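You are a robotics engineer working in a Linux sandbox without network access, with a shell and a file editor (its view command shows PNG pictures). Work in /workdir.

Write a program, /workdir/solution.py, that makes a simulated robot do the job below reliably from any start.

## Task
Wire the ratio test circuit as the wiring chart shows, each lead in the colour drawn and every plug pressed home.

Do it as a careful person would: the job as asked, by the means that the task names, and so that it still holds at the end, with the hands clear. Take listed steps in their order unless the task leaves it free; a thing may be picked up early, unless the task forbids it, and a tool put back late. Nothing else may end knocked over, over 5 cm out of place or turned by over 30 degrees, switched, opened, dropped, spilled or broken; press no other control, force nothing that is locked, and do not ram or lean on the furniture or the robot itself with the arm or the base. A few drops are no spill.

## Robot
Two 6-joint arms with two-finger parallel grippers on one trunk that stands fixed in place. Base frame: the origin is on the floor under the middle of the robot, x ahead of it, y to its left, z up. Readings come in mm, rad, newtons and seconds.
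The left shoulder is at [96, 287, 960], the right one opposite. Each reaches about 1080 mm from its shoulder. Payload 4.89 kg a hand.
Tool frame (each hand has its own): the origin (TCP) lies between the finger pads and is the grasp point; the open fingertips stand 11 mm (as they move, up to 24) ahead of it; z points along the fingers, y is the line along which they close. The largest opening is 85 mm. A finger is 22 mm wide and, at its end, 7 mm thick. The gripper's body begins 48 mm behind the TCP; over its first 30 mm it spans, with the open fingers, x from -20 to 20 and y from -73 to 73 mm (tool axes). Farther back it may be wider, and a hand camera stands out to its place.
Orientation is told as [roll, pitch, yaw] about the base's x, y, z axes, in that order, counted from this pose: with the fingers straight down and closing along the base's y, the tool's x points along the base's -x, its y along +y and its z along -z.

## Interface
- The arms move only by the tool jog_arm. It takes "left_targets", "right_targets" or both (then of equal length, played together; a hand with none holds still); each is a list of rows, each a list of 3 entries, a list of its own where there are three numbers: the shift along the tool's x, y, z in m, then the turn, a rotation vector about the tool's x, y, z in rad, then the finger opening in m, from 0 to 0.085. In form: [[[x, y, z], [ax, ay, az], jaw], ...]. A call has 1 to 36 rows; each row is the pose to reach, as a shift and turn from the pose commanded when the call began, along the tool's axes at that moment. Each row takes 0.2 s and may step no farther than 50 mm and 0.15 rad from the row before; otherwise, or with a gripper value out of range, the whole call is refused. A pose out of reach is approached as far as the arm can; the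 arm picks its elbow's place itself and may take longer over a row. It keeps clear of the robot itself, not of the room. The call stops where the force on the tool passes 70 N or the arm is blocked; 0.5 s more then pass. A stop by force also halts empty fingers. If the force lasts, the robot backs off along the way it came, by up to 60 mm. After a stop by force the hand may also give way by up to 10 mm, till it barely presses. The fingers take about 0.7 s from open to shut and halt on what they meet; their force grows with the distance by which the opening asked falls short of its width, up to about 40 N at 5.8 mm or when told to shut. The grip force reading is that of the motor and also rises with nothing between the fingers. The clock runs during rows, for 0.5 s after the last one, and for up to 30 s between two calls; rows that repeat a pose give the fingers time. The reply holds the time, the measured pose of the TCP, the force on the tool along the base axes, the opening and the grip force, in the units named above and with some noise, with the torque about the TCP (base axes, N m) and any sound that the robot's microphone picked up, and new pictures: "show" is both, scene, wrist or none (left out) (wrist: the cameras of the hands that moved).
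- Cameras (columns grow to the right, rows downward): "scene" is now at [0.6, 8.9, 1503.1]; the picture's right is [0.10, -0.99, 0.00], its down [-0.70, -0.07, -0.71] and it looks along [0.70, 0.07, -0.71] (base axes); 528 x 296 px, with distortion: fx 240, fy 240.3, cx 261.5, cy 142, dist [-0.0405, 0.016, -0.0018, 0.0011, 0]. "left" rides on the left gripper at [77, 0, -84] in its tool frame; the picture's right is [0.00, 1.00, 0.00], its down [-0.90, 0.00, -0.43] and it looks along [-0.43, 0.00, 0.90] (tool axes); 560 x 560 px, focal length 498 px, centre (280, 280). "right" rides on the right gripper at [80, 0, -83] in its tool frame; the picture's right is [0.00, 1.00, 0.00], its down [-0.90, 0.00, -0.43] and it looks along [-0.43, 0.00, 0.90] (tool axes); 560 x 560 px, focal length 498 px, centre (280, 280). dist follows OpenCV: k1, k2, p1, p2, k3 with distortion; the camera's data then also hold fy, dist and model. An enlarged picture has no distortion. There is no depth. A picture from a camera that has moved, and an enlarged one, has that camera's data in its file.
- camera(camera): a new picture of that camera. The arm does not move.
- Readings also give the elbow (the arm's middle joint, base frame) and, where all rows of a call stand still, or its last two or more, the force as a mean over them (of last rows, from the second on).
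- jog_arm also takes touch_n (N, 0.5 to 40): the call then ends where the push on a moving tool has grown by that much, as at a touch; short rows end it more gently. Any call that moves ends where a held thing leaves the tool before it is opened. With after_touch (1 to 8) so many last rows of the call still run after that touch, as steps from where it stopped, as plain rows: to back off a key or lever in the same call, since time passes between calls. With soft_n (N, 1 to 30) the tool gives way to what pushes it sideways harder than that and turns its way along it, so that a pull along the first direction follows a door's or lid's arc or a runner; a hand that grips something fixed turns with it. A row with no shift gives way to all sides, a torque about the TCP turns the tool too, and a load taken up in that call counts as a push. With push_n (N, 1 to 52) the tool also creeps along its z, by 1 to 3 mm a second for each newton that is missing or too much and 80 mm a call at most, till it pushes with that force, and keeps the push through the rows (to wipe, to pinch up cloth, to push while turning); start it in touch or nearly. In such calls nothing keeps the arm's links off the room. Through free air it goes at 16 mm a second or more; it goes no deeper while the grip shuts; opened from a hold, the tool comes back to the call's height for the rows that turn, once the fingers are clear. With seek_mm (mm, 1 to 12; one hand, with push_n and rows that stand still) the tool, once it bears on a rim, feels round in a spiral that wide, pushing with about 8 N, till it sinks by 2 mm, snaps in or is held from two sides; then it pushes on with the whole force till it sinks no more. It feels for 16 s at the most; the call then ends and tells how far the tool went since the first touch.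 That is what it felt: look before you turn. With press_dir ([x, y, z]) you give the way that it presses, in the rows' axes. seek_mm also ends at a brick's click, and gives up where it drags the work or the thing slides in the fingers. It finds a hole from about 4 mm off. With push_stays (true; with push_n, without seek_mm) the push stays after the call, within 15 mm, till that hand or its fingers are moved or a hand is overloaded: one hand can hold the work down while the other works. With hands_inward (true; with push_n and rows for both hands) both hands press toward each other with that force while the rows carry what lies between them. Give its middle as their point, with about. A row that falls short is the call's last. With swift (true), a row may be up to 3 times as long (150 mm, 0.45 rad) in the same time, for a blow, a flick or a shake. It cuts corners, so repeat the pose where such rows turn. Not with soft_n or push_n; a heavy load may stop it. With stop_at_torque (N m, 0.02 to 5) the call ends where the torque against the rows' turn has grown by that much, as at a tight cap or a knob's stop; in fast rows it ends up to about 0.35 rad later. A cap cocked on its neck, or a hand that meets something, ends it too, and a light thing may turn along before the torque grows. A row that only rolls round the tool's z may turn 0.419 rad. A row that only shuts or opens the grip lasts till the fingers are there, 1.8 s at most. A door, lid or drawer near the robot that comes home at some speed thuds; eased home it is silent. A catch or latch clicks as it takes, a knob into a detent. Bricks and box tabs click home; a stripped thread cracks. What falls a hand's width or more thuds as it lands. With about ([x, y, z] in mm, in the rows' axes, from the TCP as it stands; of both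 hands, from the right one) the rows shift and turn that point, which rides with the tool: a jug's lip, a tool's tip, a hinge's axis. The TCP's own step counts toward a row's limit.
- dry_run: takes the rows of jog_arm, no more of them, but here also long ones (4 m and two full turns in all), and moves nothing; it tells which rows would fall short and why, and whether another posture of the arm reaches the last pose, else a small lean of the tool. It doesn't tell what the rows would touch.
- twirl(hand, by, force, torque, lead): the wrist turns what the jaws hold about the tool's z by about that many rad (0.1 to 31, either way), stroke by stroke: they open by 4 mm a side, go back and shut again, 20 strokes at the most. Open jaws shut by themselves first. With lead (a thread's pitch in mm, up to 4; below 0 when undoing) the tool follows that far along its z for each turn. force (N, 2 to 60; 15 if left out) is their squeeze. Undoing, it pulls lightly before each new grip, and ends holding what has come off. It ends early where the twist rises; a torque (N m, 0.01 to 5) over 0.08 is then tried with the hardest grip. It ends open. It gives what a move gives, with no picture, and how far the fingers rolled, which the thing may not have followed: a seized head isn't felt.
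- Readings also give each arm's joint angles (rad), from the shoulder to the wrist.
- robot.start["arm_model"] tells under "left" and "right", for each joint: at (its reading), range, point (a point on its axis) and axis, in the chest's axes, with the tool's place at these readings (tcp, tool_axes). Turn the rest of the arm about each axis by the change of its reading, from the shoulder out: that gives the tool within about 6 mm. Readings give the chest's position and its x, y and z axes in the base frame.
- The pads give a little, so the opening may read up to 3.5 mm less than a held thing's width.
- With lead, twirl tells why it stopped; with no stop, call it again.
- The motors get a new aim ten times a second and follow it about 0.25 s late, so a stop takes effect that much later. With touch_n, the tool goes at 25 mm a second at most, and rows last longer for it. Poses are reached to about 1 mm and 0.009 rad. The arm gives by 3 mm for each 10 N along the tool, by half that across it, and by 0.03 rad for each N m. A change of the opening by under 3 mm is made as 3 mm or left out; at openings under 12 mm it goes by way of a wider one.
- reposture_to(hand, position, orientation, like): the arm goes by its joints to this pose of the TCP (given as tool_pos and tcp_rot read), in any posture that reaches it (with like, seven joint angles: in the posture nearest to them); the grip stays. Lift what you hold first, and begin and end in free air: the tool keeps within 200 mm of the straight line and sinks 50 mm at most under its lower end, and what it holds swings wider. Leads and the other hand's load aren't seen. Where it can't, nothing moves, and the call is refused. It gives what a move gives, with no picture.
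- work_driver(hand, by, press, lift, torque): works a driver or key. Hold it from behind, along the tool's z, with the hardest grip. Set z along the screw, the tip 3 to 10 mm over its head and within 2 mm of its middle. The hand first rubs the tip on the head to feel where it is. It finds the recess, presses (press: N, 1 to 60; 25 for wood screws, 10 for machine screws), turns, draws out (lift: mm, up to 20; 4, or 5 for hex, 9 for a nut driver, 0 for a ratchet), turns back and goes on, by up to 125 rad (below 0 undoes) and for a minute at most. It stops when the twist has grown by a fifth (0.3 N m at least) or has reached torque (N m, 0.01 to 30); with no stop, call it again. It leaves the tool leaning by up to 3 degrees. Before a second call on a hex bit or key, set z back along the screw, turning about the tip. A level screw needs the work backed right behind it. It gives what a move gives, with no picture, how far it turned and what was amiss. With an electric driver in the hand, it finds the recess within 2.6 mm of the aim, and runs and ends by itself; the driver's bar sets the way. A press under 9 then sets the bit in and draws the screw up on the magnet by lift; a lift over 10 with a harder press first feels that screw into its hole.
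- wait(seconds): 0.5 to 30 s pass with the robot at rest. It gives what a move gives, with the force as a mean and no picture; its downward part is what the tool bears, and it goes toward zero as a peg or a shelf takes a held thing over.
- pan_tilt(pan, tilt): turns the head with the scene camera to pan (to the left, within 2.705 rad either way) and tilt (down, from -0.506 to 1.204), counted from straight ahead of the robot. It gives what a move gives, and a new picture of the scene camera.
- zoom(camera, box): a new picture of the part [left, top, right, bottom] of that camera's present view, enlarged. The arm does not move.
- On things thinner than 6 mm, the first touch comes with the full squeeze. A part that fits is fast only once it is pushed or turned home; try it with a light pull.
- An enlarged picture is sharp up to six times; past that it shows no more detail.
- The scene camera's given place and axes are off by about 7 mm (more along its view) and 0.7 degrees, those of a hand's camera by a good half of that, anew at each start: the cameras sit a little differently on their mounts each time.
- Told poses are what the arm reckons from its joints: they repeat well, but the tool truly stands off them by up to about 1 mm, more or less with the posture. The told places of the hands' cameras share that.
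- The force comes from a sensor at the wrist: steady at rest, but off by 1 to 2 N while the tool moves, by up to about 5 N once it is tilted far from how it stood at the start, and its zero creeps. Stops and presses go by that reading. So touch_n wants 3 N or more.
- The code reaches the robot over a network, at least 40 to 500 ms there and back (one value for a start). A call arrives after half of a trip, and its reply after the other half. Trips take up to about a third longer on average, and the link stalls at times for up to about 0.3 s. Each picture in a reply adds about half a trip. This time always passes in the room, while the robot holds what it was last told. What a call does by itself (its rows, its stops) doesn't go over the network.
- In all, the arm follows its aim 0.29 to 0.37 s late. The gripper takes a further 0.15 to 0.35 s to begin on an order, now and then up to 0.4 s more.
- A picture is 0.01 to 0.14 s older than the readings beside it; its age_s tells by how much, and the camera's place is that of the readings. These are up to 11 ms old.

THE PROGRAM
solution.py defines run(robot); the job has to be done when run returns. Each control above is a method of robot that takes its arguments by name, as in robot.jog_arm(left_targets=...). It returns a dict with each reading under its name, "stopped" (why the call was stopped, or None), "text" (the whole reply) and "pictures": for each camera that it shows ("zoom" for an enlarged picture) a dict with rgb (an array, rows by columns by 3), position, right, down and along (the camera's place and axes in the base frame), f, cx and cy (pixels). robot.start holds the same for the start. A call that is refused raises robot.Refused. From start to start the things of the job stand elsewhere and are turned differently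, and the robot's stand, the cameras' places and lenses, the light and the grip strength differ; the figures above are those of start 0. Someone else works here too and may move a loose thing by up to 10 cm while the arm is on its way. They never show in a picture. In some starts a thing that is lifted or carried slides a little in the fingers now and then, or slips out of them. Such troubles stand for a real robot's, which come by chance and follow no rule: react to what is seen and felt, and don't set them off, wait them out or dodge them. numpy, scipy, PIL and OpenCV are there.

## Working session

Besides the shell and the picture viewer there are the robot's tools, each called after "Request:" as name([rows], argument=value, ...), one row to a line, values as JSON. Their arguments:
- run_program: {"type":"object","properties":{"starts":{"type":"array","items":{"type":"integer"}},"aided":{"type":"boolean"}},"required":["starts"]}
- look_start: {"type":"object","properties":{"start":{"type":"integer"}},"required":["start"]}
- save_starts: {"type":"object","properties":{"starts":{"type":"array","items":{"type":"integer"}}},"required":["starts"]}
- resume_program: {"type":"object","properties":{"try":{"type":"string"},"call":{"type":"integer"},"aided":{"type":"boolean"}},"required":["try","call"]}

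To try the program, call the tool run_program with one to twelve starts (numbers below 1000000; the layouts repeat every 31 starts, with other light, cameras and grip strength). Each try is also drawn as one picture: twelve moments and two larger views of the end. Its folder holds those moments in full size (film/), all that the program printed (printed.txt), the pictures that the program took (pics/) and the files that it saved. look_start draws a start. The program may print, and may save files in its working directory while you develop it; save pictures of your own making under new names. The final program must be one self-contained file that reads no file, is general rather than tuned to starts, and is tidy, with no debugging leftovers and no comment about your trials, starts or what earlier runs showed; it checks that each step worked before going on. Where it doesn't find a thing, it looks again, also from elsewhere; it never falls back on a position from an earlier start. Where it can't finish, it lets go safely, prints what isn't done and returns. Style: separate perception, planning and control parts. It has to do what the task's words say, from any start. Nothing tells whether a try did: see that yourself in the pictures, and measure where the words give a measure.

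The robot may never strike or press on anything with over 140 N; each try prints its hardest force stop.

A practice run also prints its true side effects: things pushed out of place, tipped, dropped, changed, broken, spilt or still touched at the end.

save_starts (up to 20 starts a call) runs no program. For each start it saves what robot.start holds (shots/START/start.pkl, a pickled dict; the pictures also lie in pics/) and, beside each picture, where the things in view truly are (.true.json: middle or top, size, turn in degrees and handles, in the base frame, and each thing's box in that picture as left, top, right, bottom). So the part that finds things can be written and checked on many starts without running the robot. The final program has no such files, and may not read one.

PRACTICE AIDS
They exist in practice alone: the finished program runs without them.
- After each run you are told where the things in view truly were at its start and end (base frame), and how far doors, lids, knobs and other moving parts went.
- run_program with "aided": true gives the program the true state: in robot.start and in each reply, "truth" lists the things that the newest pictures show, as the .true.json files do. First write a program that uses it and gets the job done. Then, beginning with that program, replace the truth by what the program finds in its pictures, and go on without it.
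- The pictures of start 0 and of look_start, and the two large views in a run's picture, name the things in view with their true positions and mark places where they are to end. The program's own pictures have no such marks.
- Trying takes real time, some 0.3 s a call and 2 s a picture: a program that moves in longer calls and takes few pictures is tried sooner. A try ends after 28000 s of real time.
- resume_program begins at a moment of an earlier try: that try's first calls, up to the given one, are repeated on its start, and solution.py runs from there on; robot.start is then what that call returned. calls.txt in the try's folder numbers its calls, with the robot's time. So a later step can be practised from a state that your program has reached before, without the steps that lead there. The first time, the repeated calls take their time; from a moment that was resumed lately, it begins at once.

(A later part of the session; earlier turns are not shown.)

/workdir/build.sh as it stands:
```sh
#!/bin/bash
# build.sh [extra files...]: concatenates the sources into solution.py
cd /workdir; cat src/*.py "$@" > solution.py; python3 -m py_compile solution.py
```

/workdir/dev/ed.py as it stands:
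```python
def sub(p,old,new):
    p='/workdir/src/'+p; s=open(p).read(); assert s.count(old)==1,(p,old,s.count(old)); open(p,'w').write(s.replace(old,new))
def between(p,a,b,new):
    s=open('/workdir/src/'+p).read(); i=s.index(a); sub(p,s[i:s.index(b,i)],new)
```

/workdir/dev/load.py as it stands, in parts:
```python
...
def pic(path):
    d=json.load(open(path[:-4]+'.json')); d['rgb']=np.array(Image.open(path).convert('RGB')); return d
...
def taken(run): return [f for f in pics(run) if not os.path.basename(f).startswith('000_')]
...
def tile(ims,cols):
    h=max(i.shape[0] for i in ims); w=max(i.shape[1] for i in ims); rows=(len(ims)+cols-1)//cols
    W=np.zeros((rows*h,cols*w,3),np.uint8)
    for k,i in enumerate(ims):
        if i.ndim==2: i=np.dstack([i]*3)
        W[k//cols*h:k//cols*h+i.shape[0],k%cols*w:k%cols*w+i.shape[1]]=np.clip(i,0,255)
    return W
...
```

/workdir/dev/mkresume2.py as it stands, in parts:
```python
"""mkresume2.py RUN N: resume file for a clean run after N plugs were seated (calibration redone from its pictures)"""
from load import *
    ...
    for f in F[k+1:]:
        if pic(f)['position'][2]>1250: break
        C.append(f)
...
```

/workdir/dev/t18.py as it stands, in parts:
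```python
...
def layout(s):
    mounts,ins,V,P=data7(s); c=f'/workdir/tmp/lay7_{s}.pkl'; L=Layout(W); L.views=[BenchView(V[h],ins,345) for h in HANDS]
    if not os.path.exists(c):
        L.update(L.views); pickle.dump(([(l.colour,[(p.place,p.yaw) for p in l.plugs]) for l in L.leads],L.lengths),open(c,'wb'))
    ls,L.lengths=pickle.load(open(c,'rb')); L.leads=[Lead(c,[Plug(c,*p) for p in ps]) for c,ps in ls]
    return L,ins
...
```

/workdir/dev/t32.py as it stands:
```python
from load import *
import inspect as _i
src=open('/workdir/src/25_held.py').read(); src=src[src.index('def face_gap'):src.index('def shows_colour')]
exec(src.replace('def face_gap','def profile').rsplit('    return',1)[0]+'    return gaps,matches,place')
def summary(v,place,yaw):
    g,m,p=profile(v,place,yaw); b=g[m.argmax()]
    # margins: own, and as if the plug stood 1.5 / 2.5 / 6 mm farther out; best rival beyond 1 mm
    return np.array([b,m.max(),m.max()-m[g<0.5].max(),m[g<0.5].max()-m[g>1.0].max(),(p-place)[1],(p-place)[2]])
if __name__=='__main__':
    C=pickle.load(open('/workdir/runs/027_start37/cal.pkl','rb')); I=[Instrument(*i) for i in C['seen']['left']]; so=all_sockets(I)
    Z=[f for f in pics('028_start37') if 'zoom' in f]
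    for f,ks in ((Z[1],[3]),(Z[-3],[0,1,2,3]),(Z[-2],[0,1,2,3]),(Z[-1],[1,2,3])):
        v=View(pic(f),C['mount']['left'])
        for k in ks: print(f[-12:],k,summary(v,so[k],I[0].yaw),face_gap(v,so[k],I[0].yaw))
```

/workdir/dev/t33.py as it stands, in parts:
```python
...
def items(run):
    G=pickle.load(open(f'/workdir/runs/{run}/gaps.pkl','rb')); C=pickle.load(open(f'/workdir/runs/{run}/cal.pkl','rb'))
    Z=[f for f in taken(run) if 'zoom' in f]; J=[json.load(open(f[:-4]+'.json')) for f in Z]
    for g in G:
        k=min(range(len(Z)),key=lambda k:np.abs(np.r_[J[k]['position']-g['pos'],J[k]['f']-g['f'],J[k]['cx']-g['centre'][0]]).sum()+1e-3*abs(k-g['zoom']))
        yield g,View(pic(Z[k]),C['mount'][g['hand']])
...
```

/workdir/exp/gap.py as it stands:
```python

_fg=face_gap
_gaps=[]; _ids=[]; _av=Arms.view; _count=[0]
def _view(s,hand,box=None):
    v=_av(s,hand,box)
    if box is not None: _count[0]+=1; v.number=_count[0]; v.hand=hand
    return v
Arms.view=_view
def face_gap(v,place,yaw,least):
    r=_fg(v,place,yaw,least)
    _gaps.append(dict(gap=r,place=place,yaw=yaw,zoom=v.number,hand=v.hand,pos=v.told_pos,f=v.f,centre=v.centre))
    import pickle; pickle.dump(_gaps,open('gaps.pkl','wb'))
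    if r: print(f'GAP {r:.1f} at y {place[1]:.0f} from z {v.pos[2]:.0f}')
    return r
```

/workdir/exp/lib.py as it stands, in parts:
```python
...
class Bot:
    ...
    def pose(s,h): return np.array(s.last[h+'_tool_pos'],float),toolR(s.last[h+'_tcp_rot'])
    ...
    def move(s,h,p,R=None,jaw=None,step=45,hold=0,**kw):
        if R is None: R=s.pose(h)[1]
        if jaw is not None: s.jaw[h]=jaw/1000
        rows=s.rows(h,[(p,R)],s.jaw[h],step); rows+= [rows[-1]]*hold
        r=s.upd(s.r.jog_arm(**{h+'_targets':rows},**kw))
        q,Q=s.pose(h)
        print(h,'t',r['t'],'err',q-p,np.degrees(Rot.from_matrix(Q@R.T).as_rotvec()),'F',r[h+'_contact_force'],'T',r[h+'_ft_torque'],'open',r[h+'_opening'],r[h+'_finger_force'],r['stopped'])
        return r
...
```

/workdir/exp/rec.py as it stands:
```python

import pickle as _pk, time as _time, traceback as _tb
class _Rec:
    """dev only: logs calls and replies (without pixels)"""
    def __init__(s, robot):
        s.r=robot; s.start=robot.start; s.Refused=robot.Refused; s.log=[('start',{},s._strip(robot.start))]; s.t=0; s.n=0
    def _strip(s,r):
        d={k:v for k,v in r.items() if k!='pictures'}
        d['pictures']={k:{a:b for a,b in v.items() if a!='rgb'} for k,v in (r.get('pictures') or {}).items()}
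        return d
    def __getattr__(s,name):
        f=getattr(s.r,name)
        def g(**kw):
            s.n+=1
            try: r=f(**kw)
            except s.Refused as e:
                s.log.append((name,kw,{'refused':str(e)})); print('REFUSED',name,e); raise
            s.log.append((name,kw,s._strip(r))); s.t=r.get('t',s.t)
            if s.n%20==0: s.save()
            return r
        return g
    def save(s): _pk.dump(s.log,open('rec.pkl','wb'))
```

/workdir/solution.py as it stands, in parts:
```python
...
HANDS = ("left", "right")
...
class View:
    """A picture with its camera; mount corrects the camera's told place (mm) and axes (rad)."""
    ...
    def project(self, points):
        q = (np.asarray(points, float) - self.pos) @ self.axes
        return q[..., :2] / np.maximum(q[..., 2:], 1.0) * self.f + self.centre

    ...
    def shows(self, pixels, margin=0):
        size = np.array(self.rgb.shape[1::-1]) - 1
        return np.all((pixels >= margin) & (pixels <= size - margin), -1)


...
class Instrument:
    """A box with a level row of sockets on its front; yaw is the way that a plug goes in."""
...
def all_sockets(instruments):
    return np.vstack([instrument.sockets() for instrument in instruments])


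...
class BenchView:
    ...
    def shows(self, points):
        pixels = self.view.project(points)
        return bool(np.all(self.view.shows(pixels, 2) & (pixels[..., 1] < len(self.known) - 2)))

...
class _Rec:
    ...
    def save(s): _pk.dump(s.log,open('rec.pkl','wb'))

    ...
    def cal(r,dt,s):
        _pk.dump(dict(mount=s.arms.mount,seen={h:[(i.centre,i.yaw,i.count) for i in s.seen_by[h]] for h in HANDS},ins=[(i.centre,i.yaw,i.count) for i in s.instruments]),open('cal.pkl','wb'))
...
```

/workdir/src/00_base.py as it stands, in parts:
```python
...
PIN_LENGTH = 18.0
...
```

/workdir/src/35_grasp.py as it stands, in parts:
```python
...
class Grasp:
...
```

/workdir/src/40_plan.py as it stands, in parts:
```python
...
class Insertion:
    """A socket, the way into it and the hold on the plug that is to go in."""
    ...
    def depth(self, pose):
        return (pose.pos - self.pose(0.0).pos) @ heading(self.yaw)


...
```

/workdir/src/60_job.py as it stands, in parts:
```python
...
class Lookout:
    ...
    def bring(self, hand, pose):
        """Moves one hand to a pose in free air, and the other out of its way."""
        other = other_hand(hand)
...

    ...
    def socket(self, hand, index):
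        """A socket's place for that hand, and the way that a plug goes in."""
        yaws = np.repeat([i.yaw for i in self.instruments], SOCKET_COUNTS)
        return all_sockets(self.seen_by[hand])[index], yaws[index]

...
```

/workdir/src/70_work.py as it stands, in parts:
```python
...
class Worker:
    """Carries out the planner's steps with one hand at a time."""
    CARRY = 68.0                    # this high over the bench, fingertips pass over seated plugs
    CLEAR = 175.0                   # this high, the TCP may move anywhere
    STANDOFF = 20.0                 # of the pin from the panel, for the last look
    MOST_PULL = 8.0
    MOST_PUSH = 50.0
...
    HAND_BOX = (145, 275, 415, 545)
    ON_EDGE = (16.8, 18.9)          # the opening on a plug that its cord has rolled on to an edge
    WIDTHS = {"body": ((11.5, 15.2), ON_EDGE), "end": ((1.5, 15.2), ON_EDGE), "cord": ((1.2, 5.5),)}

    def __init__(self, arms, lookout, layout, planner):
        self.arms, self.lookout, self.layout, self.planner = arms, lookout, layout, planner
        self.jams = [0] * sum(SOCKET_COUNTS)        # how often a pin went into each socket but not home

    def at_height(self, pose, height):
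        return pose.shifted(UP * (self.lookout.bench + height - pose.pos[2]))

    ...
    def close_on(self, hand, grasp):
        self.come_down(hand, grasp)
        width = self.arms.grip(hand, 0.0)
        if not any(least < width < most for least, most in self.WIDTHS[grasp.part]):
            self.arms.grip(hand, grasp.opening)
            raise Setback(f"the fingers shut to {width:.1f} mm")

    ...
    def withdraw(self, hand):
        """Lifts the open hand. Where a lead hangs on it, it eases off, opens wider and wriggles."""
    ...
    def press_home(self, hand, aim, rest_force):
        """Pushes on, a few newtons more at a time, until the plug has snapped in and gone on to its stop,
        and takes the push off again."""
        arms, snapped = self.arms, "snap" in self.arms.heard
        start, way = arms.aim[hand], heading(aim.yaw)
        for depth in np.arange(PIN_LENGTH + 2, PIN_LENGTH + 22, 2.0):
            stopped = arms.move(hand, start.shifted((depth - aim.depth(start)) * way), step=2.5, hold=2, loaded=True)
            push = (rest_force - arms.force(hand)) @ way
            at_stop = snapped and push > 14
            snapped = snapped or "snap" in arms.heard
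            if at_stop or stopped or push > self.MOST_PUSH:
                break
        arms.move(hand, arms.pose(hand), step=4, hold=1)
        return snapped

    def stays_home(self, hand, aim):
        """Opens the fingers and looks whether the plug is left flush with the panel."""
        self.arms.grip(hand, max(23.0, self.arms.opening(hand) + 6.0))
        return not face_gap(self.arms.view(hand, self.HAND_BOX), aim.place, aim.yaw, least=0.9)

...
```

Request:
resume_program(try="023_start37", call=323)

```text
start 37: the program ran to its end; ended at 942 s after 97 calls; force stops 0; side effects: none; picture: runs/031_start37/film.png
truly, at the start (base frame, mm): red patch lead middle [811.0, 338.0, 743.0]; red test plug middle [823.0, 218.0, 746.0], turned 175.0 degrees; red test plug middle [779.0, 222.0, 746.0], turned 175.0 degrees; black patch lead middle [630.0, 213.0, 743.0]; black test plug middle [663.0, 45.0, 746.0], turned -176.0 degrees; black test plug middle [619.0, 42.0, 746.0], turned -176.0 degrees; red patch lead middle [670.0, -247.0, 743.0]; red test plug middle [643.0, -129.0, 746.0], turned 2.0 degrees; red test plug middle [687.0, -127.0, 746.0], turned 2.0 degrees; blue patch lead middle [779.0, 147.0, 743.0]; blue test plug middle [818.0, 57.0, 746.0], turned -144.0 degrees; blue test plug middle [783.0, 31.0, 746.0], turned -144.0 degrees; blue patch lead middle [693.0, 364.0, 743.0]; blue test plug middle [726.0, 248.0, 746.0], turned -175.0 degrees; blue test plug middle [682.0, 244.0, 746.0], turned -175.0 degrees; yellow patch lead middle [744.0, -245.0, 743.0]
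truly, at the end (base frame, mm): red patch lead middle [778.0, 316.0, 759.0]; red test plug middle [858.0, 210.0, 780.0], turned -90.0 degrees; red test plug middle [858.0, 420.0, 780.0], turned -90.0 degrees; black patch lead middle [753.0, 111.0, 758.0]; black test plug middle [858.0, -80.0, 780.0], turned -90.0 degrees; black test plug middle [858.0, 300.0, 780.0], turned -90.0 degrees; red patch lead middle [755.0, -95.0, 760.0]; red test plug middle [858.0, 10.0, 780.0], turned -90.0 degrees; red test plug middle [858.0, -200.0, 780.0], turned -90.0 degrees; blue patch lead middle [791.0, 254.0, 772.0]; blue test plug middle [858.0, 340.0, 780.0], turned -90.0 degrees; blue test plug middle [858.0, 130.0, 780.0], turned -90.0 degrees; blue patch lead middle [821.0, 303.0, 766.0]; blue test plug middle [858.0, 170.0, 780.0], turned -90.0 degrees; blue test plug middle [858.0, 380.0, 780.0], turned -90.0 degrees; yellow patch lead middle [756.0, -225.0, 760.0]
3 steps 0 remarks; []
```

```bash
cd /workdir; for r in 030 031; do sed '/black plug: seated/q' runs/${r}_start37/log.txt | grep -v "ring\|again" | cut -c1-130; echo; done
```

```text
[1 t0 p1]    hold [-17.7  -0.3  23.6] tilt 10.2 cl 0.73 exp [-17.7   0.   23.6]
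[3 t754 p1]    enter True [-3.1 -0.5  0.6]
[9 t763 p1]    home True [-3.9  0.7  1. ] 19.3
[11 t765 p2] >> GAP 1.2 at y 300 from z 862
[12 t767 p2]    grip 0.0 -> 12.8
[14 t770 p3]    hold [-15.2   0.   21.2] tilt 9.7 cl 0.76 exp [-17.7  -0.3  23.6]
[14 t770 p3] >> black plug: it sits badly in the fingers
[25 t800 p9] STEP 0 green@[610. -52.] right sock 15 cost 0.8 [body c0.0 x-18 arc0 o24 t10 r0 y82 z27 sl0] 0.1s try 0 n 12 16 {}
[31 t816 p10]    grip 0.0 -> 12.8
[34 t836 p11]    hold [-17.2   0.9  24.1] tilt 9.7 cl 0.70 exp [-17.7   0.   23.6]
[36 t840 p11]    enter True [-0.3  1.   1.6]
[40 t847 p11]    home True [-2.8  0.   0.4] 18.4
[42 t849 p12] >> green plug: seated in socket 16
[50 t858 p18] STEP 1 green@[662. -34.] left sock 8 cost 0.0 [body c0.0 x-18 arc0 o24 t10 r0 y113 z27 sl0] 0.0s try 0 n 13 16 {}
[56 t874 p19]    grip 0.0 -> 12.8
[59 t887 p20]    hold [-16.6  -0.   23.2] tilt 10.2 cl 0.73 exp [-17.7   0.   23.6]
[61 t892 p20]    enter True [-1.9  0.9  0.1]
[64 t897 p20]    home True [-3.2  1.3  0.4] 18.0
[66 t899 p21] >> green plug: seated in socket 9
[74 t908 p27] STEP 2 black@[618.  47.] left sock 3 cost 0.4 [body c0.0 x-18 arc0 o24 t10 r0 y-69 z27 sl0] 0.0s try 1 n 14 16 {}
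[80 t923 p28]    grip 0.0 -> 12.8
[83 t942 p29]    hold [-17.5  -0.1  23.1] tilt 6.7 cl 0.74 exp [-17.7   0.   23.6]
[86 t950 p29]    enter True [-2.1  1.1 -1. ]
[90 t956 p29]    home True [-1.1  0.5 -0.7] 18.5
[92 t958 p30] >> black plug: seated in socket 4

[1 t0 p1]    hold [-19.6  -0.2  22.9] tilt 3.8 cl 0.73 exp [-17.7   0.   23.6]
[3 t754 p1]    enter True [-1.8 -0.1 -0.1]
[11 t766 p1]    home True [-0.5  0.3  0.2] 23.4
[13 t768 p2] >> black plug: seated in socket 4
```

```bash
cd /workdir; sed -i 's/aim.yaw, least=0.9)/aim.yaw, least=0.7)/' src/70_work.py; cat > exp/pull.py <<'E'

_wu=wire_up
def wire_up(lookout,layout,planner,w):
    a=w.arms
    for k,out in ((0,3.0),(3,6.0),(14,10.0)):
        if k not in [p.socket for p in layout.seated]: k-=1
        hand='left' if k<8 else 'right'; aim=Insertion(*lookout.socket(hand,k)); g=Grasp(aim.pose(PIN_LENGTH),23.0,0.0,'body',aim.place)
        lookout.bring(hand,w.at_height(g.pose,350)); w.close_on(hand,g)
        a.move(hand,aim.pose(PIN_LENGTH-out),step=1,hold=2,loaded=True); print('pulled',k,round(aim.depth(a.pose(hand)),1),a.heard)
        a.move(hand,a.pose(hand),hold=1); w.stays_home(hand,aim); w.withdraw(hand)
    _wu(lookout,layout,planner,w)
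E
python3 dev/mkresume.py 029_start50 15; ./build.sh exp/rec.py exp/resume.py exp/pull.py exp/gap.py exp/wrap.py
```

```text
call 422
```

Request:
resume_program(try="029_start50", call=422)

```text
start 50: the program ran to its end; ended at 981 s after 115 calls; force stops 0; side effects: none; picture: runs/032_start50/film.png
truly, at the start (base frame, mm): red patch lead middle [787.0, 381.0, 743.0]; red test plug middle [826.0, 266.0, 746.0], turned -172.0 degrees; red test plug middle [782.0, 260.0, 746.0], turned -172.0 degrees; black patch lead middle [645.0, 212.0, 743.0]; black test plug middle [659.0, 42.0, 746.0], turned 178.0 degrees; black test plug middle [615.0, 43.0, 746.0], turned 178.0 degrees; red patch lead middle [711.0, -291.0, 743.0]; red test plug middle [701.0, -170.0, 746.0], turned -6.0 degrees; red test plug middle [745.0, -175.0, 746.0], turned -6.0 degrees; blue patch lead middle [778.0, 52.0, 744.0]; blue test plug middle [823.0, -51.0, 746.0], turned -153.0 degrees; blue test plug middle [784.0, -71.0, 746.0], turned -153.0 degrees; blue patch lead middle [738.0, 335.0, 743.0]; blue test plug middle [734.0, 212.0, 746.0], turned 150.0 degrees; blue test plug middle [696.0, 233.0, 746.0], turned 150.0 degrees; yellow patch lead middle [803.0, -280.0, 743.0]
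truly, at the end (base frame, mm): red patch lead middle [773.0, 317.0, 759.0]; red test plug middle [858.0, 210.0, 780.0], turned -90.0 degrees; red test plug middle [858.0, 420.0, 780.0], turned -90.0 degrees; black patch lead middle [751.0, 111.0, 761.0]; black test plug middle [858.0, 300.0, 780.0], turned -90.0 degrees; red patch lead middle [754.0, -95.0, 761.0]; red test plug middle [858.0, 10.0, 780.0], turned -90.0 degrees; red test plug middle [858.0, -200.0, 780.0], turned -90.0 degrees; blue patch lead middle [789.0, 243.0, 769.0]; blue test plug middle [858.0, 340.0, 780.0], turned -90.0 degrees; blue test plug middle [858.0, 130.0, 780.0], turned -90.0 degrees; blue patch lead middle [762.0, 275.0, 757.0]; blue test plug middle [858.0, 380.0, 780.0], turned -90.0 degrees; blue test plug middle [858.0, 170.0, 780.0], turned -90.0 degrees; yellow patch lead middle [756.0, -225.0, 761.0]; yellow test plug middle [858.0, -290.0, 780.0], turned -90.0 degrees
3 steps 10 remarks; ['GAP 9.6 at y -291 from z 1309', 'yellow plug: pressed home again in socket 15']
```

```bash
cd /workdir; grep ">>\|home" runs/032_start50/log.txt | cut -c1-110
```

```text
[6 t804 p0] >> pulled 0 18.4 
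[16 t824 p1] >> pulled 3 15.0 
[19 t826 p2] >> GAP 3.2 at y 300 from z 870
[26 t846 p2] >> pulled 14 8.6 
[29 t848 p3] >> GAP 10.4 at y -291 from z 869
[34 t856 p6] >> GAP 2.2 at y 300 from z 1312
[37 t856 p9] >> GAP 9.6 at y -291 from z 1310
[53 t882 p9]    home False [ 0.4  0.3 -1.2] 25.9
[55 t884 p10] >> black plug: pressed home again in socket 4
[63 t892 p16] >> GAP 9.6 at y -291 from z 1309
[79 t919 p16]    home False [-0.6  0.3 -0.4] 26.0
[81 t921 p17] >> yellow plug: pressed home again in socket 15
[104 t968 p25]    home True [-1.1  0.3  0.1] 19.3
[106 t969 p26] >> green plug: seated in socket 9
```

```bash
cd /workdir; cat runs/0*/log.txt | grep "   home True" | awk '{print $NF}' | python3 -c "
import sys,numpy as np
d=np.array([float(x) for x in sys.stdin]); print(len(d),np.percentile(d,[0,1,50,95,99]),np.sort(d)[-8:])"; cat runs/0*/log.txt | grep -c "home False"
```

```text
760 [16.2 16.6 18.2 19.2 19.5] [19.5 19.5 19.7 19.7 19.7 19.8 21.  23.4]
3
```

```bash
cd /workdir/dev; python3 - <<'E'
from ed import *
W='70_work.py'
sub(W,'''    MOST_JAMS = 3 ''','''    MOST_SLIP = 3.5                 # of the fingers along a plug that they push
    MOST_JAMS = 3 ''')
sub(W,'''            if at_stop or stopped or push > self.MOST_PUSH:
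''','''            slipping = aim.depth(arms.pose(hand)) > PIN_LENGTH + self.MOST_SLIP
            if at_stop or stopped or slipping or push > self.MOST_PUSH:
''')
E
cd ..; ./build.sh; awk 'length>120' solution.py; python3 -m pyflakes solution.py 2>&1 | head -3; python3 - <<'E'
import re,ast
s=open('/workdir/solution.py').read(); t=ast.parse(s)
names={n.name for n in ast.walk(t) if isinstance(n,(ast.FunctionDef,ast.ClassDef))}|{n.id for n in ast.walk(t) if isinstance(n,ast.Name) and isinstance(n.ctx,ast.Store)}
print([n for n in names if len(re.findall(r'\b'+n+r'\b',s))<2])
E
diff tmp/solution_11of11.py solution.py | grep '^>' | cut -c3- | sed -n '34,200p'; rm -rf src_v15; cp -r src src_v15
```

```text
python3.13: No module named pyflakes
['run', '__post_init__']
                      for ends, weights in map(plug_edges, (False, True))], 0)
    gaps = -shifts[:, 0]
    return float(gaps[matches.argmax()]) if matches.max() > matches[gaps < least].max() + 0.03 else 0.0


    SETTLE = 2                      # rows at rest before a picture
        self.arms.move_both({hand: [within_reach(hand, pose)], other: [self.parked(other)]}, hold=self.SETTLE)
        self.arms.move_both({hand: [within_reach(hand, pose)] for hand, pose in poses.items()}, hold=self.SETTLE)
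    def inspect(self, plugs, survey):
        """Measures how far seated plugs are from home, on enlarged parts of the survey just taken."""
        for group in np.array_split(np.arange(sum(SOCKET_COUNTS)), 4):
            members = [plug for plug in plugs if plug.socket in group]
            if not members:
                continue
            corners = np.vstack([plug.point(*patch((-70, 30), (-20, 20), 100).T) for plug in members])
            whole = best_view(survey, corners.mean(0))
            hand = HANDS[survey.index(whole)]
            pixels = np.clip(whole.view.project(corners), 0, len(whole.view.rgb) - 1)
            view = self.arms.view(hand, np.r_[pixels.min(0), pixels.max(0)])
            for plug in members:
                plug.proud = face_gap(view, *self.socket(hand, plug.socket), least=0.1)

    MOST_SLIP = 3.5                 # of the fingers along a plug that they push
    MOST_JAMS = 3                   # at one socket, before a plug that has snapped in is left as it is
        self.jams = [0] * sum(SOCKET_COUNTS)        # how often a pin went into each socket but not home
        """Sights the pin on the socket, enters it, presses the plug home and lets go. On a miss, or
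        with a cord caught between plug and panel, it draws the plug back and tries again."""
            rest_force, snapped, jams = arms.force(hand), False, self.jams[step.socket]
            if attempt % 2 or jams:
                self.comb(hand, aim, 12.0 if jams > 1 else 6.0)
            if self.enter(hand, aim, feel=attempt >= 2):
                snapped = self.press_home(hand, aim, rest_force)
                if snapped and (self.stays_home(hand, aim) or jams >= self.MOST_JAMS):
                    return
                self.jams[step.socket] += 1
                arms.grip(hand, 0.0)
                if snapped and "pop" not in arms.heard:
                    return
    def comb(self, hand, aim, below):
                       aim.pose(-3).shifted(UP * -below), step=5, touch_n=self.MOST_PULL)
        """Pushes on, a few newtons more at a time, until the plug has snapped in and gone on to its stop,
        and takes the push off again."""
            slipping = aim.depth(arms.pose(hand)) > PIN_LENGTH + self.MOST_SLIP
            if at_stop or stopped or slipping or push > self.MOST_PUSH:
        arms.move(hand, arms.pose(hand), step=4, hold=1)
    def stays_home(self, hand, aim):
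        """Opens the fingers and looks whether the plug is left flush with the panel."""
        return not face_gap(self.arms.view(hand, self.HAND_BOX), aim.place, aim.yaw, least=0.7)
        if not self.stays_home(hand, aim):
            raise Setback("it does not stay home")
        plug.proud = 0.0
        lookout.inspect(layout.seated, views)
```

Request:
run_program(starts=[99,95,98,101,106,107])

```text
start 99: the program ran to its end; ended at 972 s after 484 calls; force stops 0; side effects: none; picture: runs/033_start99/film.png
truly, at the start (base frame, mm): red patch lead middle [811.0, 338.0, 743.0]; red test plug middle [823.0, 218.0, 746.0], turned 175.0 degrees; red test plug middle [779.0, 222.0, 746.0], turned 175.0 degrees; black patch lead middle [630.0, 213.0, 743.0]; black test plug middle [663.0, 45.0, 746.0], turned -176.0 degrees; black test plug middle [619.0, 42.0, 746.0], turned -176.0 degrees; red patch lead middle [670.0, -247.0, 743.0]; red test plug middle [643.0, -129.0, 746.0], turned 2.0 degrees; red test plug middle [687.0, -127.0, 746.0], turned 2.0 degrees; blue patch lead middle [779.0, 147.0, 743.0]; blue test plug middle [818.0, 57.0, 746.0], turned -144.0 degrees; blue test plug middle [783.0, 31.0, 746.0], turned -144.0 degrees; blue patch lead middle [693.0, 364.0, 743.0]; blue test plug middle [726.0, 248.0, 746.0], turned -175.0 degrees; blue test plug middle [682.0, 244.0, 746.0], turned -175.0 degrees; yellow patch lead middle [744.0, -245.0, 743.0]
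truly, at the end (base frame, mm): red patch lead middle [777.0, 316.0, 757.0]; red test plug middle [858.0, 210.0, 780.0], turned -90.0 degrees; red test plug middle [858.0, 420.0, 780.0], turned -90.0 degrees; black patch lead middle [754.0, 111.0, 758.0]; black test plug middle [858.0, 300.0, 780.0], turned -90.0 degrees; red patch lead middle [755.0, -95.0, 760.0]; red test plug middle [858.0, 10.0, 780.0], turned -90.0 degrees; red test plug middle [858.0, -200.0, 780.0], turned -90.0 degrees; blue patch lead middle [793.0, 254.0, 772.0]; blue test plug middle [858.0, 340.0, 780.0], turned -90.0 degrees; blue test plug middle [858.0, 130.0, 780.0], turned -90.0 degrees; blue patch lead middle [817.0, 297.0, 764.0]; blue test plug middle [858.0, 170.0, 780.0], turned -90.0 degrees; blue test plug middle [858.0, 380.0, 780.0], turned -90.0 degrees; yellow patch lead middle [756.0, -226.0, 761.0]; yellow test plug middle [858.0, -290.0, 780.0], turned -90.0 degrees
yellow plug: seated in socket 15
yellow plug: seated in socket 13
red plug: seated in socket 1
red plug: seated in socket 5
blue plug: seated in socket 6
blue plug: seated in socket 2
blue plug: seated in socket 7
blue plug: seated in socket 3
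red plug: seated in socket 14
red plug: seated in socket 10
yellow plug: seated in socket 8
yellow plug: seated in socket 12
black plug: seated in socket 4
black plug: seated in socket 11
green plug: seated in socket 16
green plug: seated in socket 9

start 95: the program ran to its end; ended at 973 s after 448 calls; force stops 0; side effects: none; picture: runs/033_start95/film.png
truly, at the start (base frame, mm): red patch lead middle [821.0, 266.0, 743.0]; red test plug middle [837.0, 146.0, 746.0], turned 177.0 degrees; red test plug middle [793.0, 148.0, 746.0], turned 177.0 degrees; black patch lead middle [657.0, 174.0, 744.0]; black test plug middle [655.0, 5.0, 746.0], turned 175.0 degrees; black test plug middle [612.0, 7.0, 746.0], turned 175.0 degrees; red patch lead middle [742.0, -423.0, 744.0]; red test plug middle [704.0, -308.0, 746.0], turned 7.0 degrees; red test plug middle [748.0, -302.0, 746.0], turned 8.0 degrees; blue patch lead middle [796.0, 27.0, 743.0]; blue test plug middle [832.0, -89.0, 746.0], turned -174.0 degrees; blue test plug middle [788.0, -94.0, 746.0], turned -174.0 degrees; blue patch lead middle [723.0, 251.0, 744.0]; blue test plug middle [758.0, 133.0, 746.0], turned -171.0 degrees; blue test plug middle [720.0, 135.0, 746.0], turned -173.0 degrees; yellow patch lead middle [764.0, -343.0, 743.0]
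truly, at the end (base frame, mm): red patch lead middle [772.0, 216.0, 763.0]; red test plug middle [858.0, 110.0, 780.0], turned -90.0 degrees; red test plug middle [858.0, 320.0, 780.0], turned -90.0 degrees; black patch lead middle [765.0, 44.0, 766.0]; black test plug middle [858.0, 200.0, 780.0], turned -90.0 degrees; red patch lead middle [755.0, -195.0, 761.0]; red test plug middle [858.0, -90.0, 780.0], turned -90.0 degrees; red test plug middle [858.0, -300.0, 780.0], turned -90.0 degrees; blue patch lead middle [785.0, 139.0, 768.0]; blue test plug middle [858.0, 240.0, 780.0], turned -90.0 degrees; blue test plug middle [858.0, 30.0, 780.0], turned -91.0 degrees; blue patch lead middle [775.0, 172.0, 772.0]; blue test plug middle [858.0, 70.0, 780.0], turned -90.0 degrees; blue test plug middle [858.0, 280.0, 780.0], turned -89.0 degrees; yellow patch lead middle [788.0, -300.0, 787.0]; yellow test plug middle [858.0, -390.0, 780.0], turned -90.0 degrees
red plug: seated in socket 1
red plug: seated in socket 5
blue plug: seated in socket 6
blue plug: seated in socket 2
blue plug: seated in socket 7
blue plug: seated in socket 3
red plug: seated in socket 10
yellow plug: seated in socket 15
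yellow plug: seated in socket 13
red plug: seated in socket 14
yellow plug: seated in socket 8
yellow plug: seated in socket 12
black plug: seated in socket 4
black plug: seated in socket 11
green plug: seated in socket 16
green plug: seated in socket 9

start 98: the program ran to its end; ended at 894 s after 457 calls; force stops 0; side effects: none; picture: runs/033_start98/film.png
truly, at the start (base frame, mm): red patch lead middle [811.0, 446.0, 743.0]; red test plug middle [826.0, 326.0, 746.0], turned 176.0 degrees; red test plug middle [782.0, 329.0, 746.0], turned 176.0 degrees; black patch lead middle [625.0, 308.0, 743.0]; black test plug middle [647.0, 139.0, 746.0], turned -180.0 degrees; black test plug middle [603.0, 138.0, 746.0], turned -180.0 degrees; red patch lead middle [717.0, -186.0, 743.0]; red test plug middle [694.0, -67.0, 746.0], turned 0.0 degrees; red test plug middle [738.0, -67.0, 746.0], turned 0.0 degrees; blue patch lead middle [779.0, 236.0, 743.0]; blue test plug middle [816.0, 120.0, 746.0], turned -173.0 degrees; blue test plug middle [772.0, 115.0, 746.0], turned -173.0 degrees; blue patch lead middle [733.0, 474.0, 743.0]; blue test plug middle [738.0, 353.0, 746.0], turned 171.0 degrees; blue test plug middle [694.0, 359.0, 746.0], turned 171.0 degrees; yellow patch lead middle [834.0, -146.0, 743.0]
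truly, at the end (base frame, mm): red patch lead middle [772.0, 416.0, 763.0]; red test plug middle [858.0, 310.0, 780.0], turned -90.0 degrees; red test plug middle [858.0, 520.0, 780.0], turned -90.0 degrees; black patch lead middle [750.0, 211.0, 760.0]; black test plug middle [858.0, 400.0, 780.0], turned -90.0 degrees; red patch lead middle [754.0, 4.0, 760.0]; red test plug middle [858.0, 110.0, 780.0], turned -90.0 degrees; red test plug middle [858.0, -100.0, 780.0], turned -90.0 degrees; blue patch lead middle [787.0, 341.0, 769.0]; blue test plug middle [858.0, 440.0, 780.0], turned -90.0 degrees; blue test plug middle [858.0, 230.0, 780.0], turned -90.0 degrees; blue patch lead middle [808.0, 400.0, 762.0]; blue test plug middle [858.0, 270.0, 780.0], turned -90.0 degrees; blue test plug middle [858.0, 480.0, 780.0], turned -90.0 degrees; yellow patch lead middle [756.0, -128.0, 761.0]; yellow test plug middle [858.0, -190.0, 780.0], turned -90.0 degrees
red plug: seated in socket 1
red plug: seated in socket 5
blue plug: seated in socket 6
blue plug: seated in socket 2
yellow plug: seated in socket 15
yellow plug: seated in socket 13
blue plug: seated in socket 7
blue plug: seated in socket 3
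red plug: seated in socket 14
red plug: seated in socket 10
yellow plug: seated in socket 12
yellow plug: seated in socket 8
black plug: seated in socket 4
black plug: seated in socket 11
green plug: seated in socket 16
green plug: seated in socket 9

start 101: the program ran to its end; ended at 1271 s after 575 calls; force stops 0; side effects: none; picture: runs/033_start101/film.png
truly, at the start (base frame, mm): red patch lead middle [766.0, 475.0, 743.0]; red test plug middle [844.0, 382.0, 746.0], turned -150.0 degrees; red test plug middle [806.0, 360.0, 746.0], turned -150.0 degrees; black patch lead middle [681.0, 404.0, 746.0]; black test plug middle [653.0, 239.0, 746.0], turned 162.0 degrees; black test plug middle [611.0, 252.0, 746.0], turned 162.0 degrees; red patch lead middle [733.0, -180.0, 743.0]; red test plug middle [702.0, -62.0, 746.0], turned 4.0 degrees; red test plug middle [746.0, -59.0, 746.0], turned 4.0 degrees; blue patch lead middle [825.0, 213.0, 743.0]; blue test plug middle [771.0, 105.0, 746.0], turned 164.0 degrees; blue patch lead middle [683.0, 481.0, 743.0]; blue test plug middle [747.0, 378.0, 746.0], turned -159.0 degrees; blue test plug middle [706.0, 362.0, 746.0], turned -159.0 degrees; yellow patch lead middle [829.0, -124.0, 743.0]; yellow test plug middle [784.0, -11.0, 746.0], turned 11.0 degrees
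truly, at the end (base frame, mm): red patch lead middle [773.0, 416.0, 767.0]; red test plug middle [858.0, 310.0, 780.0], turned -90.0 degrees; red test plug middle [858.0, 520.0, 780.0], turned -90.0 degrees; black patch lead middle [768.0, 220.0, 766.0]; black test plug middle [858.0, 400.0, 780.0], turned -90.0 degrees; red patch lead middle [754.0, 5.0, 761.0]; red test plug middle [858.0, 110.0, 780.0], turned -90.0 degrees; red test plug middle [858.0, -100.0, 780.0], turned -90.0 degrees; blue patch lead middle [762.0, 320.0, 776.0]; blue test plug middle [858.0, 440.0, 780.0], turned -90.0 degrees; blue test plug middle [857.0, 230.0, 780.0], turned -90.0 degrees; blue patch lead middle [772.0, 380.0, 760.0]; blue test plug middle [858.0, 270.0, 780.0], turned -90.0 degrees; blue test plug middle [858.0, 480.0, 780.0], turned -90.0 degrees; yellow patch lead middle [756.0, -125.0, 761.0]; yellow test plug middle [858.0, -190.0, 780.0], turned -90.0 degrees
red plug: seated in socket 1
red plug: seated in socket 5
yellow plug: seated in socket 15
yellow plug: seated in socket 13
blue plug: seated in socket 2
blue plug: seated in socket 6
blue plug: seated in socket 7
blue plug: seated in socket 3
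black plug: it is caught on something
black plug: it is laid down again
yellow plug: seated in socket 12
yellow plug: seated in socket 8
red plug: seated in socket 14
red plug: seated in socket 10
green plug: seated in socket 16
green plug: seated in socket 9
black plug: seated in socket 4
black plug: the fingers did not get down beside it
black plug: it is caught on something
black plug: it can't be made out between the fingers
black plug: it is laid down again
black plug: it can't be made out between the fingers
black plug: it is laid down again
black plug: it sits badly in the fingers
black plug: it is laid down again
black plug: seated in socket 11

start 106: the program ran to its end; ended at 1083 s after 516 calls; force stops 0; side effects: none; picture: runs/033_start106/film.png
truly, at the start (base frame, mm): red patch lead middle [817.0, 387.0, 743.0]; red test plug middle [826.0, 266.0, 746.0], turned 174.0 degrees; red test plug middle [783.0, 271.0, 746.0], turned 174.0 degrees; black patch lead middle [685.0, 366.0, 743.0]; black test plug middle [654.0, 199.0, 746.0], turned 165.0 degrees; black test plug middle [612.0, 211.0, 746.0], turned 168.0 degrees; red patch lead middle [652.0, -181.0, 743.0]; red test plug middle [641.0, -60.0, 746.0], turned -6.0 degrees; red test plug middle [685.0, -64.0, 746.0], turned -6.0 degrees; blue patch lead middle [794.0, 203.0, 743.0]; blue test plug middle [829.0, 102.0, 746.0], turned -165.0 degrees; blue test plug middle [786.0, 91.0, 746.0], turned -165.0 degrees; blue patch lead middle [717.0, 407.0, 745.0]; blue test plug middle [742.0, 288.0, 746.0], turned -175.0 degrees; blue test plug middle [702.0, 290.0, 747.0], turned -174.0 degrees; yellow patch lead middle [830.0, -238.0, 743.0]
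truly, at the end (base frame, mm): red patch lead middle [812.0, 392.0, 761.0]; red test plug middle [858.0, 260.0, 780.0], turned -90.0 degrees; red test plug middle [858.0, 470.0, 780.0], turned -90.0 degrees; black patch lead middle [750.0, 161.0, 761.0]; black test plug middle [858.0, 350.0, 780.0], turned -90.0 degrees; red patch lead middle [773.0, -45.0, 763.0]; red test plug middle [858.0, -150.0, 780.0], turned -90.0 degrees; red test plug middle [858.0, 60.0, 780.0], turned -90.0 degrees; blue patch lead middle [797.0, 290.0, 770.0]; blue test plug middle [858.0, 390.0, 780.0], turned -90.0 degrees; blue test plug middle [858.0, 180.0, 780.0], turned -90.0 degrees; blue patch lead middle [783.0, 350.0, 771.0]; blue test plug middle [858.0, 220.0, 780.0], turned -90.0 degrees; blue test plug middle [858.0, 430.0, 780.0], turned -90.0 degrees; yellow patch lead middle [756.0, -182.0, 760.0]; yellow test plug middle [858.0, -240.0, 780.0], turned -90.0 degrees
red plug: seated in socket 1
red plug: seated in socket 5
blue plug: seated in socket 6
blue plug: seated in socket 2
blue plug: seated in socket 7
blue plug: seated in socket 3
yellow plug: seated in socket 15
yellow plug: seated in socket 13
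red plug: seated in socket 14
red plug: seated in socket 10
green plug: seated in socket 16
green plug: seated in socket 9
yellow plug: seated in socket 12
yellow plug: it sits badly in the fingers
yellow plug: it is laid down again
yellow plug: seated in socket 8
black plug: seated in socket 4
black plug: seated in socket 11

start 107: the program ran to its end; ended at 1134 s after 521 calls; force stops 0; side effects: none; picture: runs/033_start107/film.png
truly, at the start (base frame, mm): red patch lead middle [771.0, 626.0, 743.0]; red test plug middle [828.0, 519.0, 746.0], turned -161.0 degrees; red test plug middle [787.0, 505.0, 746.0], turned -162.0 degrees; black patch lead middle [615.0, 560.0, 743.0]; black test plug middle [661.0, 396.0, 746.0], turned -171.0 degrees; black test plug middle [618.0, 389.0, 746.0], turned -171.0 degrees; red patch lead middle [668.0, 44.0, 744.0]; red test plug middle [648.0, 165.0, 746.0], turned -6.0 degrees; red test plug middle [688.0, 162.0, 746.0], turned 3.0 degrees; blue patch lead middle [844.0, 353.0, 743.0]; blue test plug middle [845.0, 230.0, 746.0], turned 152.0 degrees; blue test plug middle [806.0, 250.0, 746.0], turned 152.0 degrees; blue patch lead middle [702.0, 676.0, 756.0]; blue test plug middle [704.0, 556.0, 746.0], turned 71.0 degrees; blue test plug middle [675.0, 562.0, 746.0], turned 91.0 degrees; yellow patch lead middle [732.0, 57.0, 744.0]
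truly, at the end (base frame, mm): red patch lead middle [772.0, 616.0, 763.0]; red test plug middle [858.0, 510.0, 780.0], turned -90.0 degrees; red test plug middle [858.0, 720.0, 780.0], turned -90.0 degrees; black patch lead middle [749.0, 411.0, 759.0]; black test plug middle [858.0, 600.0, 780.0], turned -90.0 degrees; red patch lead middle [758.0, 190.0, 761.0]; red test plug middle [858.0, 310.0, 780.0], turned -90.0 degrees; red test plug middle [858.0, 100.0, 780.0], turned -90.0 degrees; blue patch lead middle [787.0, 535.0, 773.0]; blue test plug middle [858.0, 640.0, 780.0], turned -90.0 degrees; blue test plug middle [858.0, 430.0, 780.0], turned -90.0 degrees; blue patch lead middle [757.0, 579.0, 767.0]; blue test plug middle [858.0, 680.0, 780.0], turned -72.0 degrees; blue test plug middle [858.0, 470.0, 780.0], turned -81.0 degrees; yellow patch lead middle [767.0, 85.0, 761.0]; yellow test plug middle [858.0, 10.0, 780.0], turned -91.0 degrees
yellow plug: seated in socket 13
yellow plug: seated in socket 15
red plug: seated in socket 1
red plug: seated in socket 5
blue plug: seated in socket 2
blue plug: seated in socket 6
blue plug: seated in socket 7
blue plug: it can't be made out between the fingers
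blue plug: it is laid down again
blue plug: seated in socket 3
yellow plug: seated in socket 12
yellow plug: seated in socket 8
black plug: seated in socket 4
black plug: seated in socket 11
red plug: seated in socket 14
red plug: seated in socket 10
green plug: seated in socket 16
green plug: seated in socket 9
```

```bash
cd /workdir; cmp solution.py <(cat src/*.py) && echo clean; cp solution.py tmp/solution_v15.py; cd dev; cat > fin2.py <<'E'
"""gaps of all plugs in the last four enlarged pictures of clean runs, and a rectified strip of each run"""
from t32 import *
import subprocess
ims=[]
for run in sys.argv[1:]:
    if not os.path.exists(f'/workdir/runs/{run}/cal.pkl'): subprocess.run(['python3','mkresume2.py',run,'0'],capture_output=True)
    C=pickle.load(open(f'/workdir/runs/{run}/cal.pkl','rb')); F=taken(run)[-6:]; out=[]
    S={h:View(pic(f),C['mount'][h]) for h,f in zip(HANDS,F[:2])}
    so=all_sockets([Instrument(*i) for i in C['ins']])
    xs=np.arange(900,690,-0.6); ys=np.arange(so[0,1]+40,so[-1,1]-40,-0.6)
    P=np.dstack([*np.meshgrid(xs,ys,indexing='ij'),np.full((len(xs),len(ys)),so[0,2])])
    def warp(v): px=v.project(P).astype(np.float32); return cv2.remap(v.rgb,px[...,0],px[...,1],cv2.INTER_LINEAR),v.shows(px,1)
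    im=np.where((P[...,1]>so[:,1].mean())[...,None],warp(S['left'])[0],warp(S['right'])[0])
    for n,f in enumerate(F[2:]):
        d=pic(f); h=min(HANDS,key=lambda h:np.linalg.norm(S[h].told_pos-d['position'])); v=View(d,C['mount'][h])
        own=all_sockets([Instrument(*i) for i in C['seen'][h]])
        out+=[round(float(summary(v,own[k],0.0)[0]),1) for k in range(4*n,4*n+4)]
        w,m=warp(v); im[m]=w[m]
    print(run,*out); im=im.copy(); cv2.putText(im,run,(3,im.shape[0]-6),0,0.5,(255,0,255),1); ims.append(im[:300])
    cv2.putText(ims[-1],run,(3,294),0,0.5,(255,0,255),1)
save('v.png',tile(ims,1))
E
sed -i "s/src.replace('def face_gap','def profile')/src.replace('def face_gap','def profile').replace(', least)',')')/" t32.py; python3 fin2.py 033_start{99,95,98,101,106,107}
```

```text
clean
033_start99 -0.2 -0.6 -0.6 -0.2 -0.2 -0.4 -0.4 -0.4 -0.4 -0.4 -0.2 -0.6 -0.2 -0.4 -0.6 -0.6
033_start95 -0.6 -0.6 -0.6 -0.4 -0.6 -0.6 -0.6 -0.8 -0.6 -0.4 -0.4 -0.6 -0.6 -0.8 -0.6 -0.6
033_start98 -0.6 -0.8 -0.8 -0.2 -0.6 -0.6 -0.6 -0.6 -0.6 -0.6 -0.2 -0.6 -0.4 -0.4 -0.6 -0.4
033_start101 -0.4 -0.4 -0.2 -0.2 -0.4 -0.4 0.2 -0.4 -0.6 -0.4 -0.4 -0.6 -0.6 -0.6 -0.4 -0.6
033_start106 -0.4 -0.6 -0.4 -0.2 -0.6 -0.4 -0.4 -0.4 -0.6 -0.6 -1.0 -0.6 -0.6 -0.4 -0.8 -0.6
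033_start107 -0.4 -0.4 -0.6 -0.2 -0.6 -0.4 -0.4 -0.4 -0.6 -0.4 -0.4 -0.6 -0.6 -0.6 -0.6 -0.6
```

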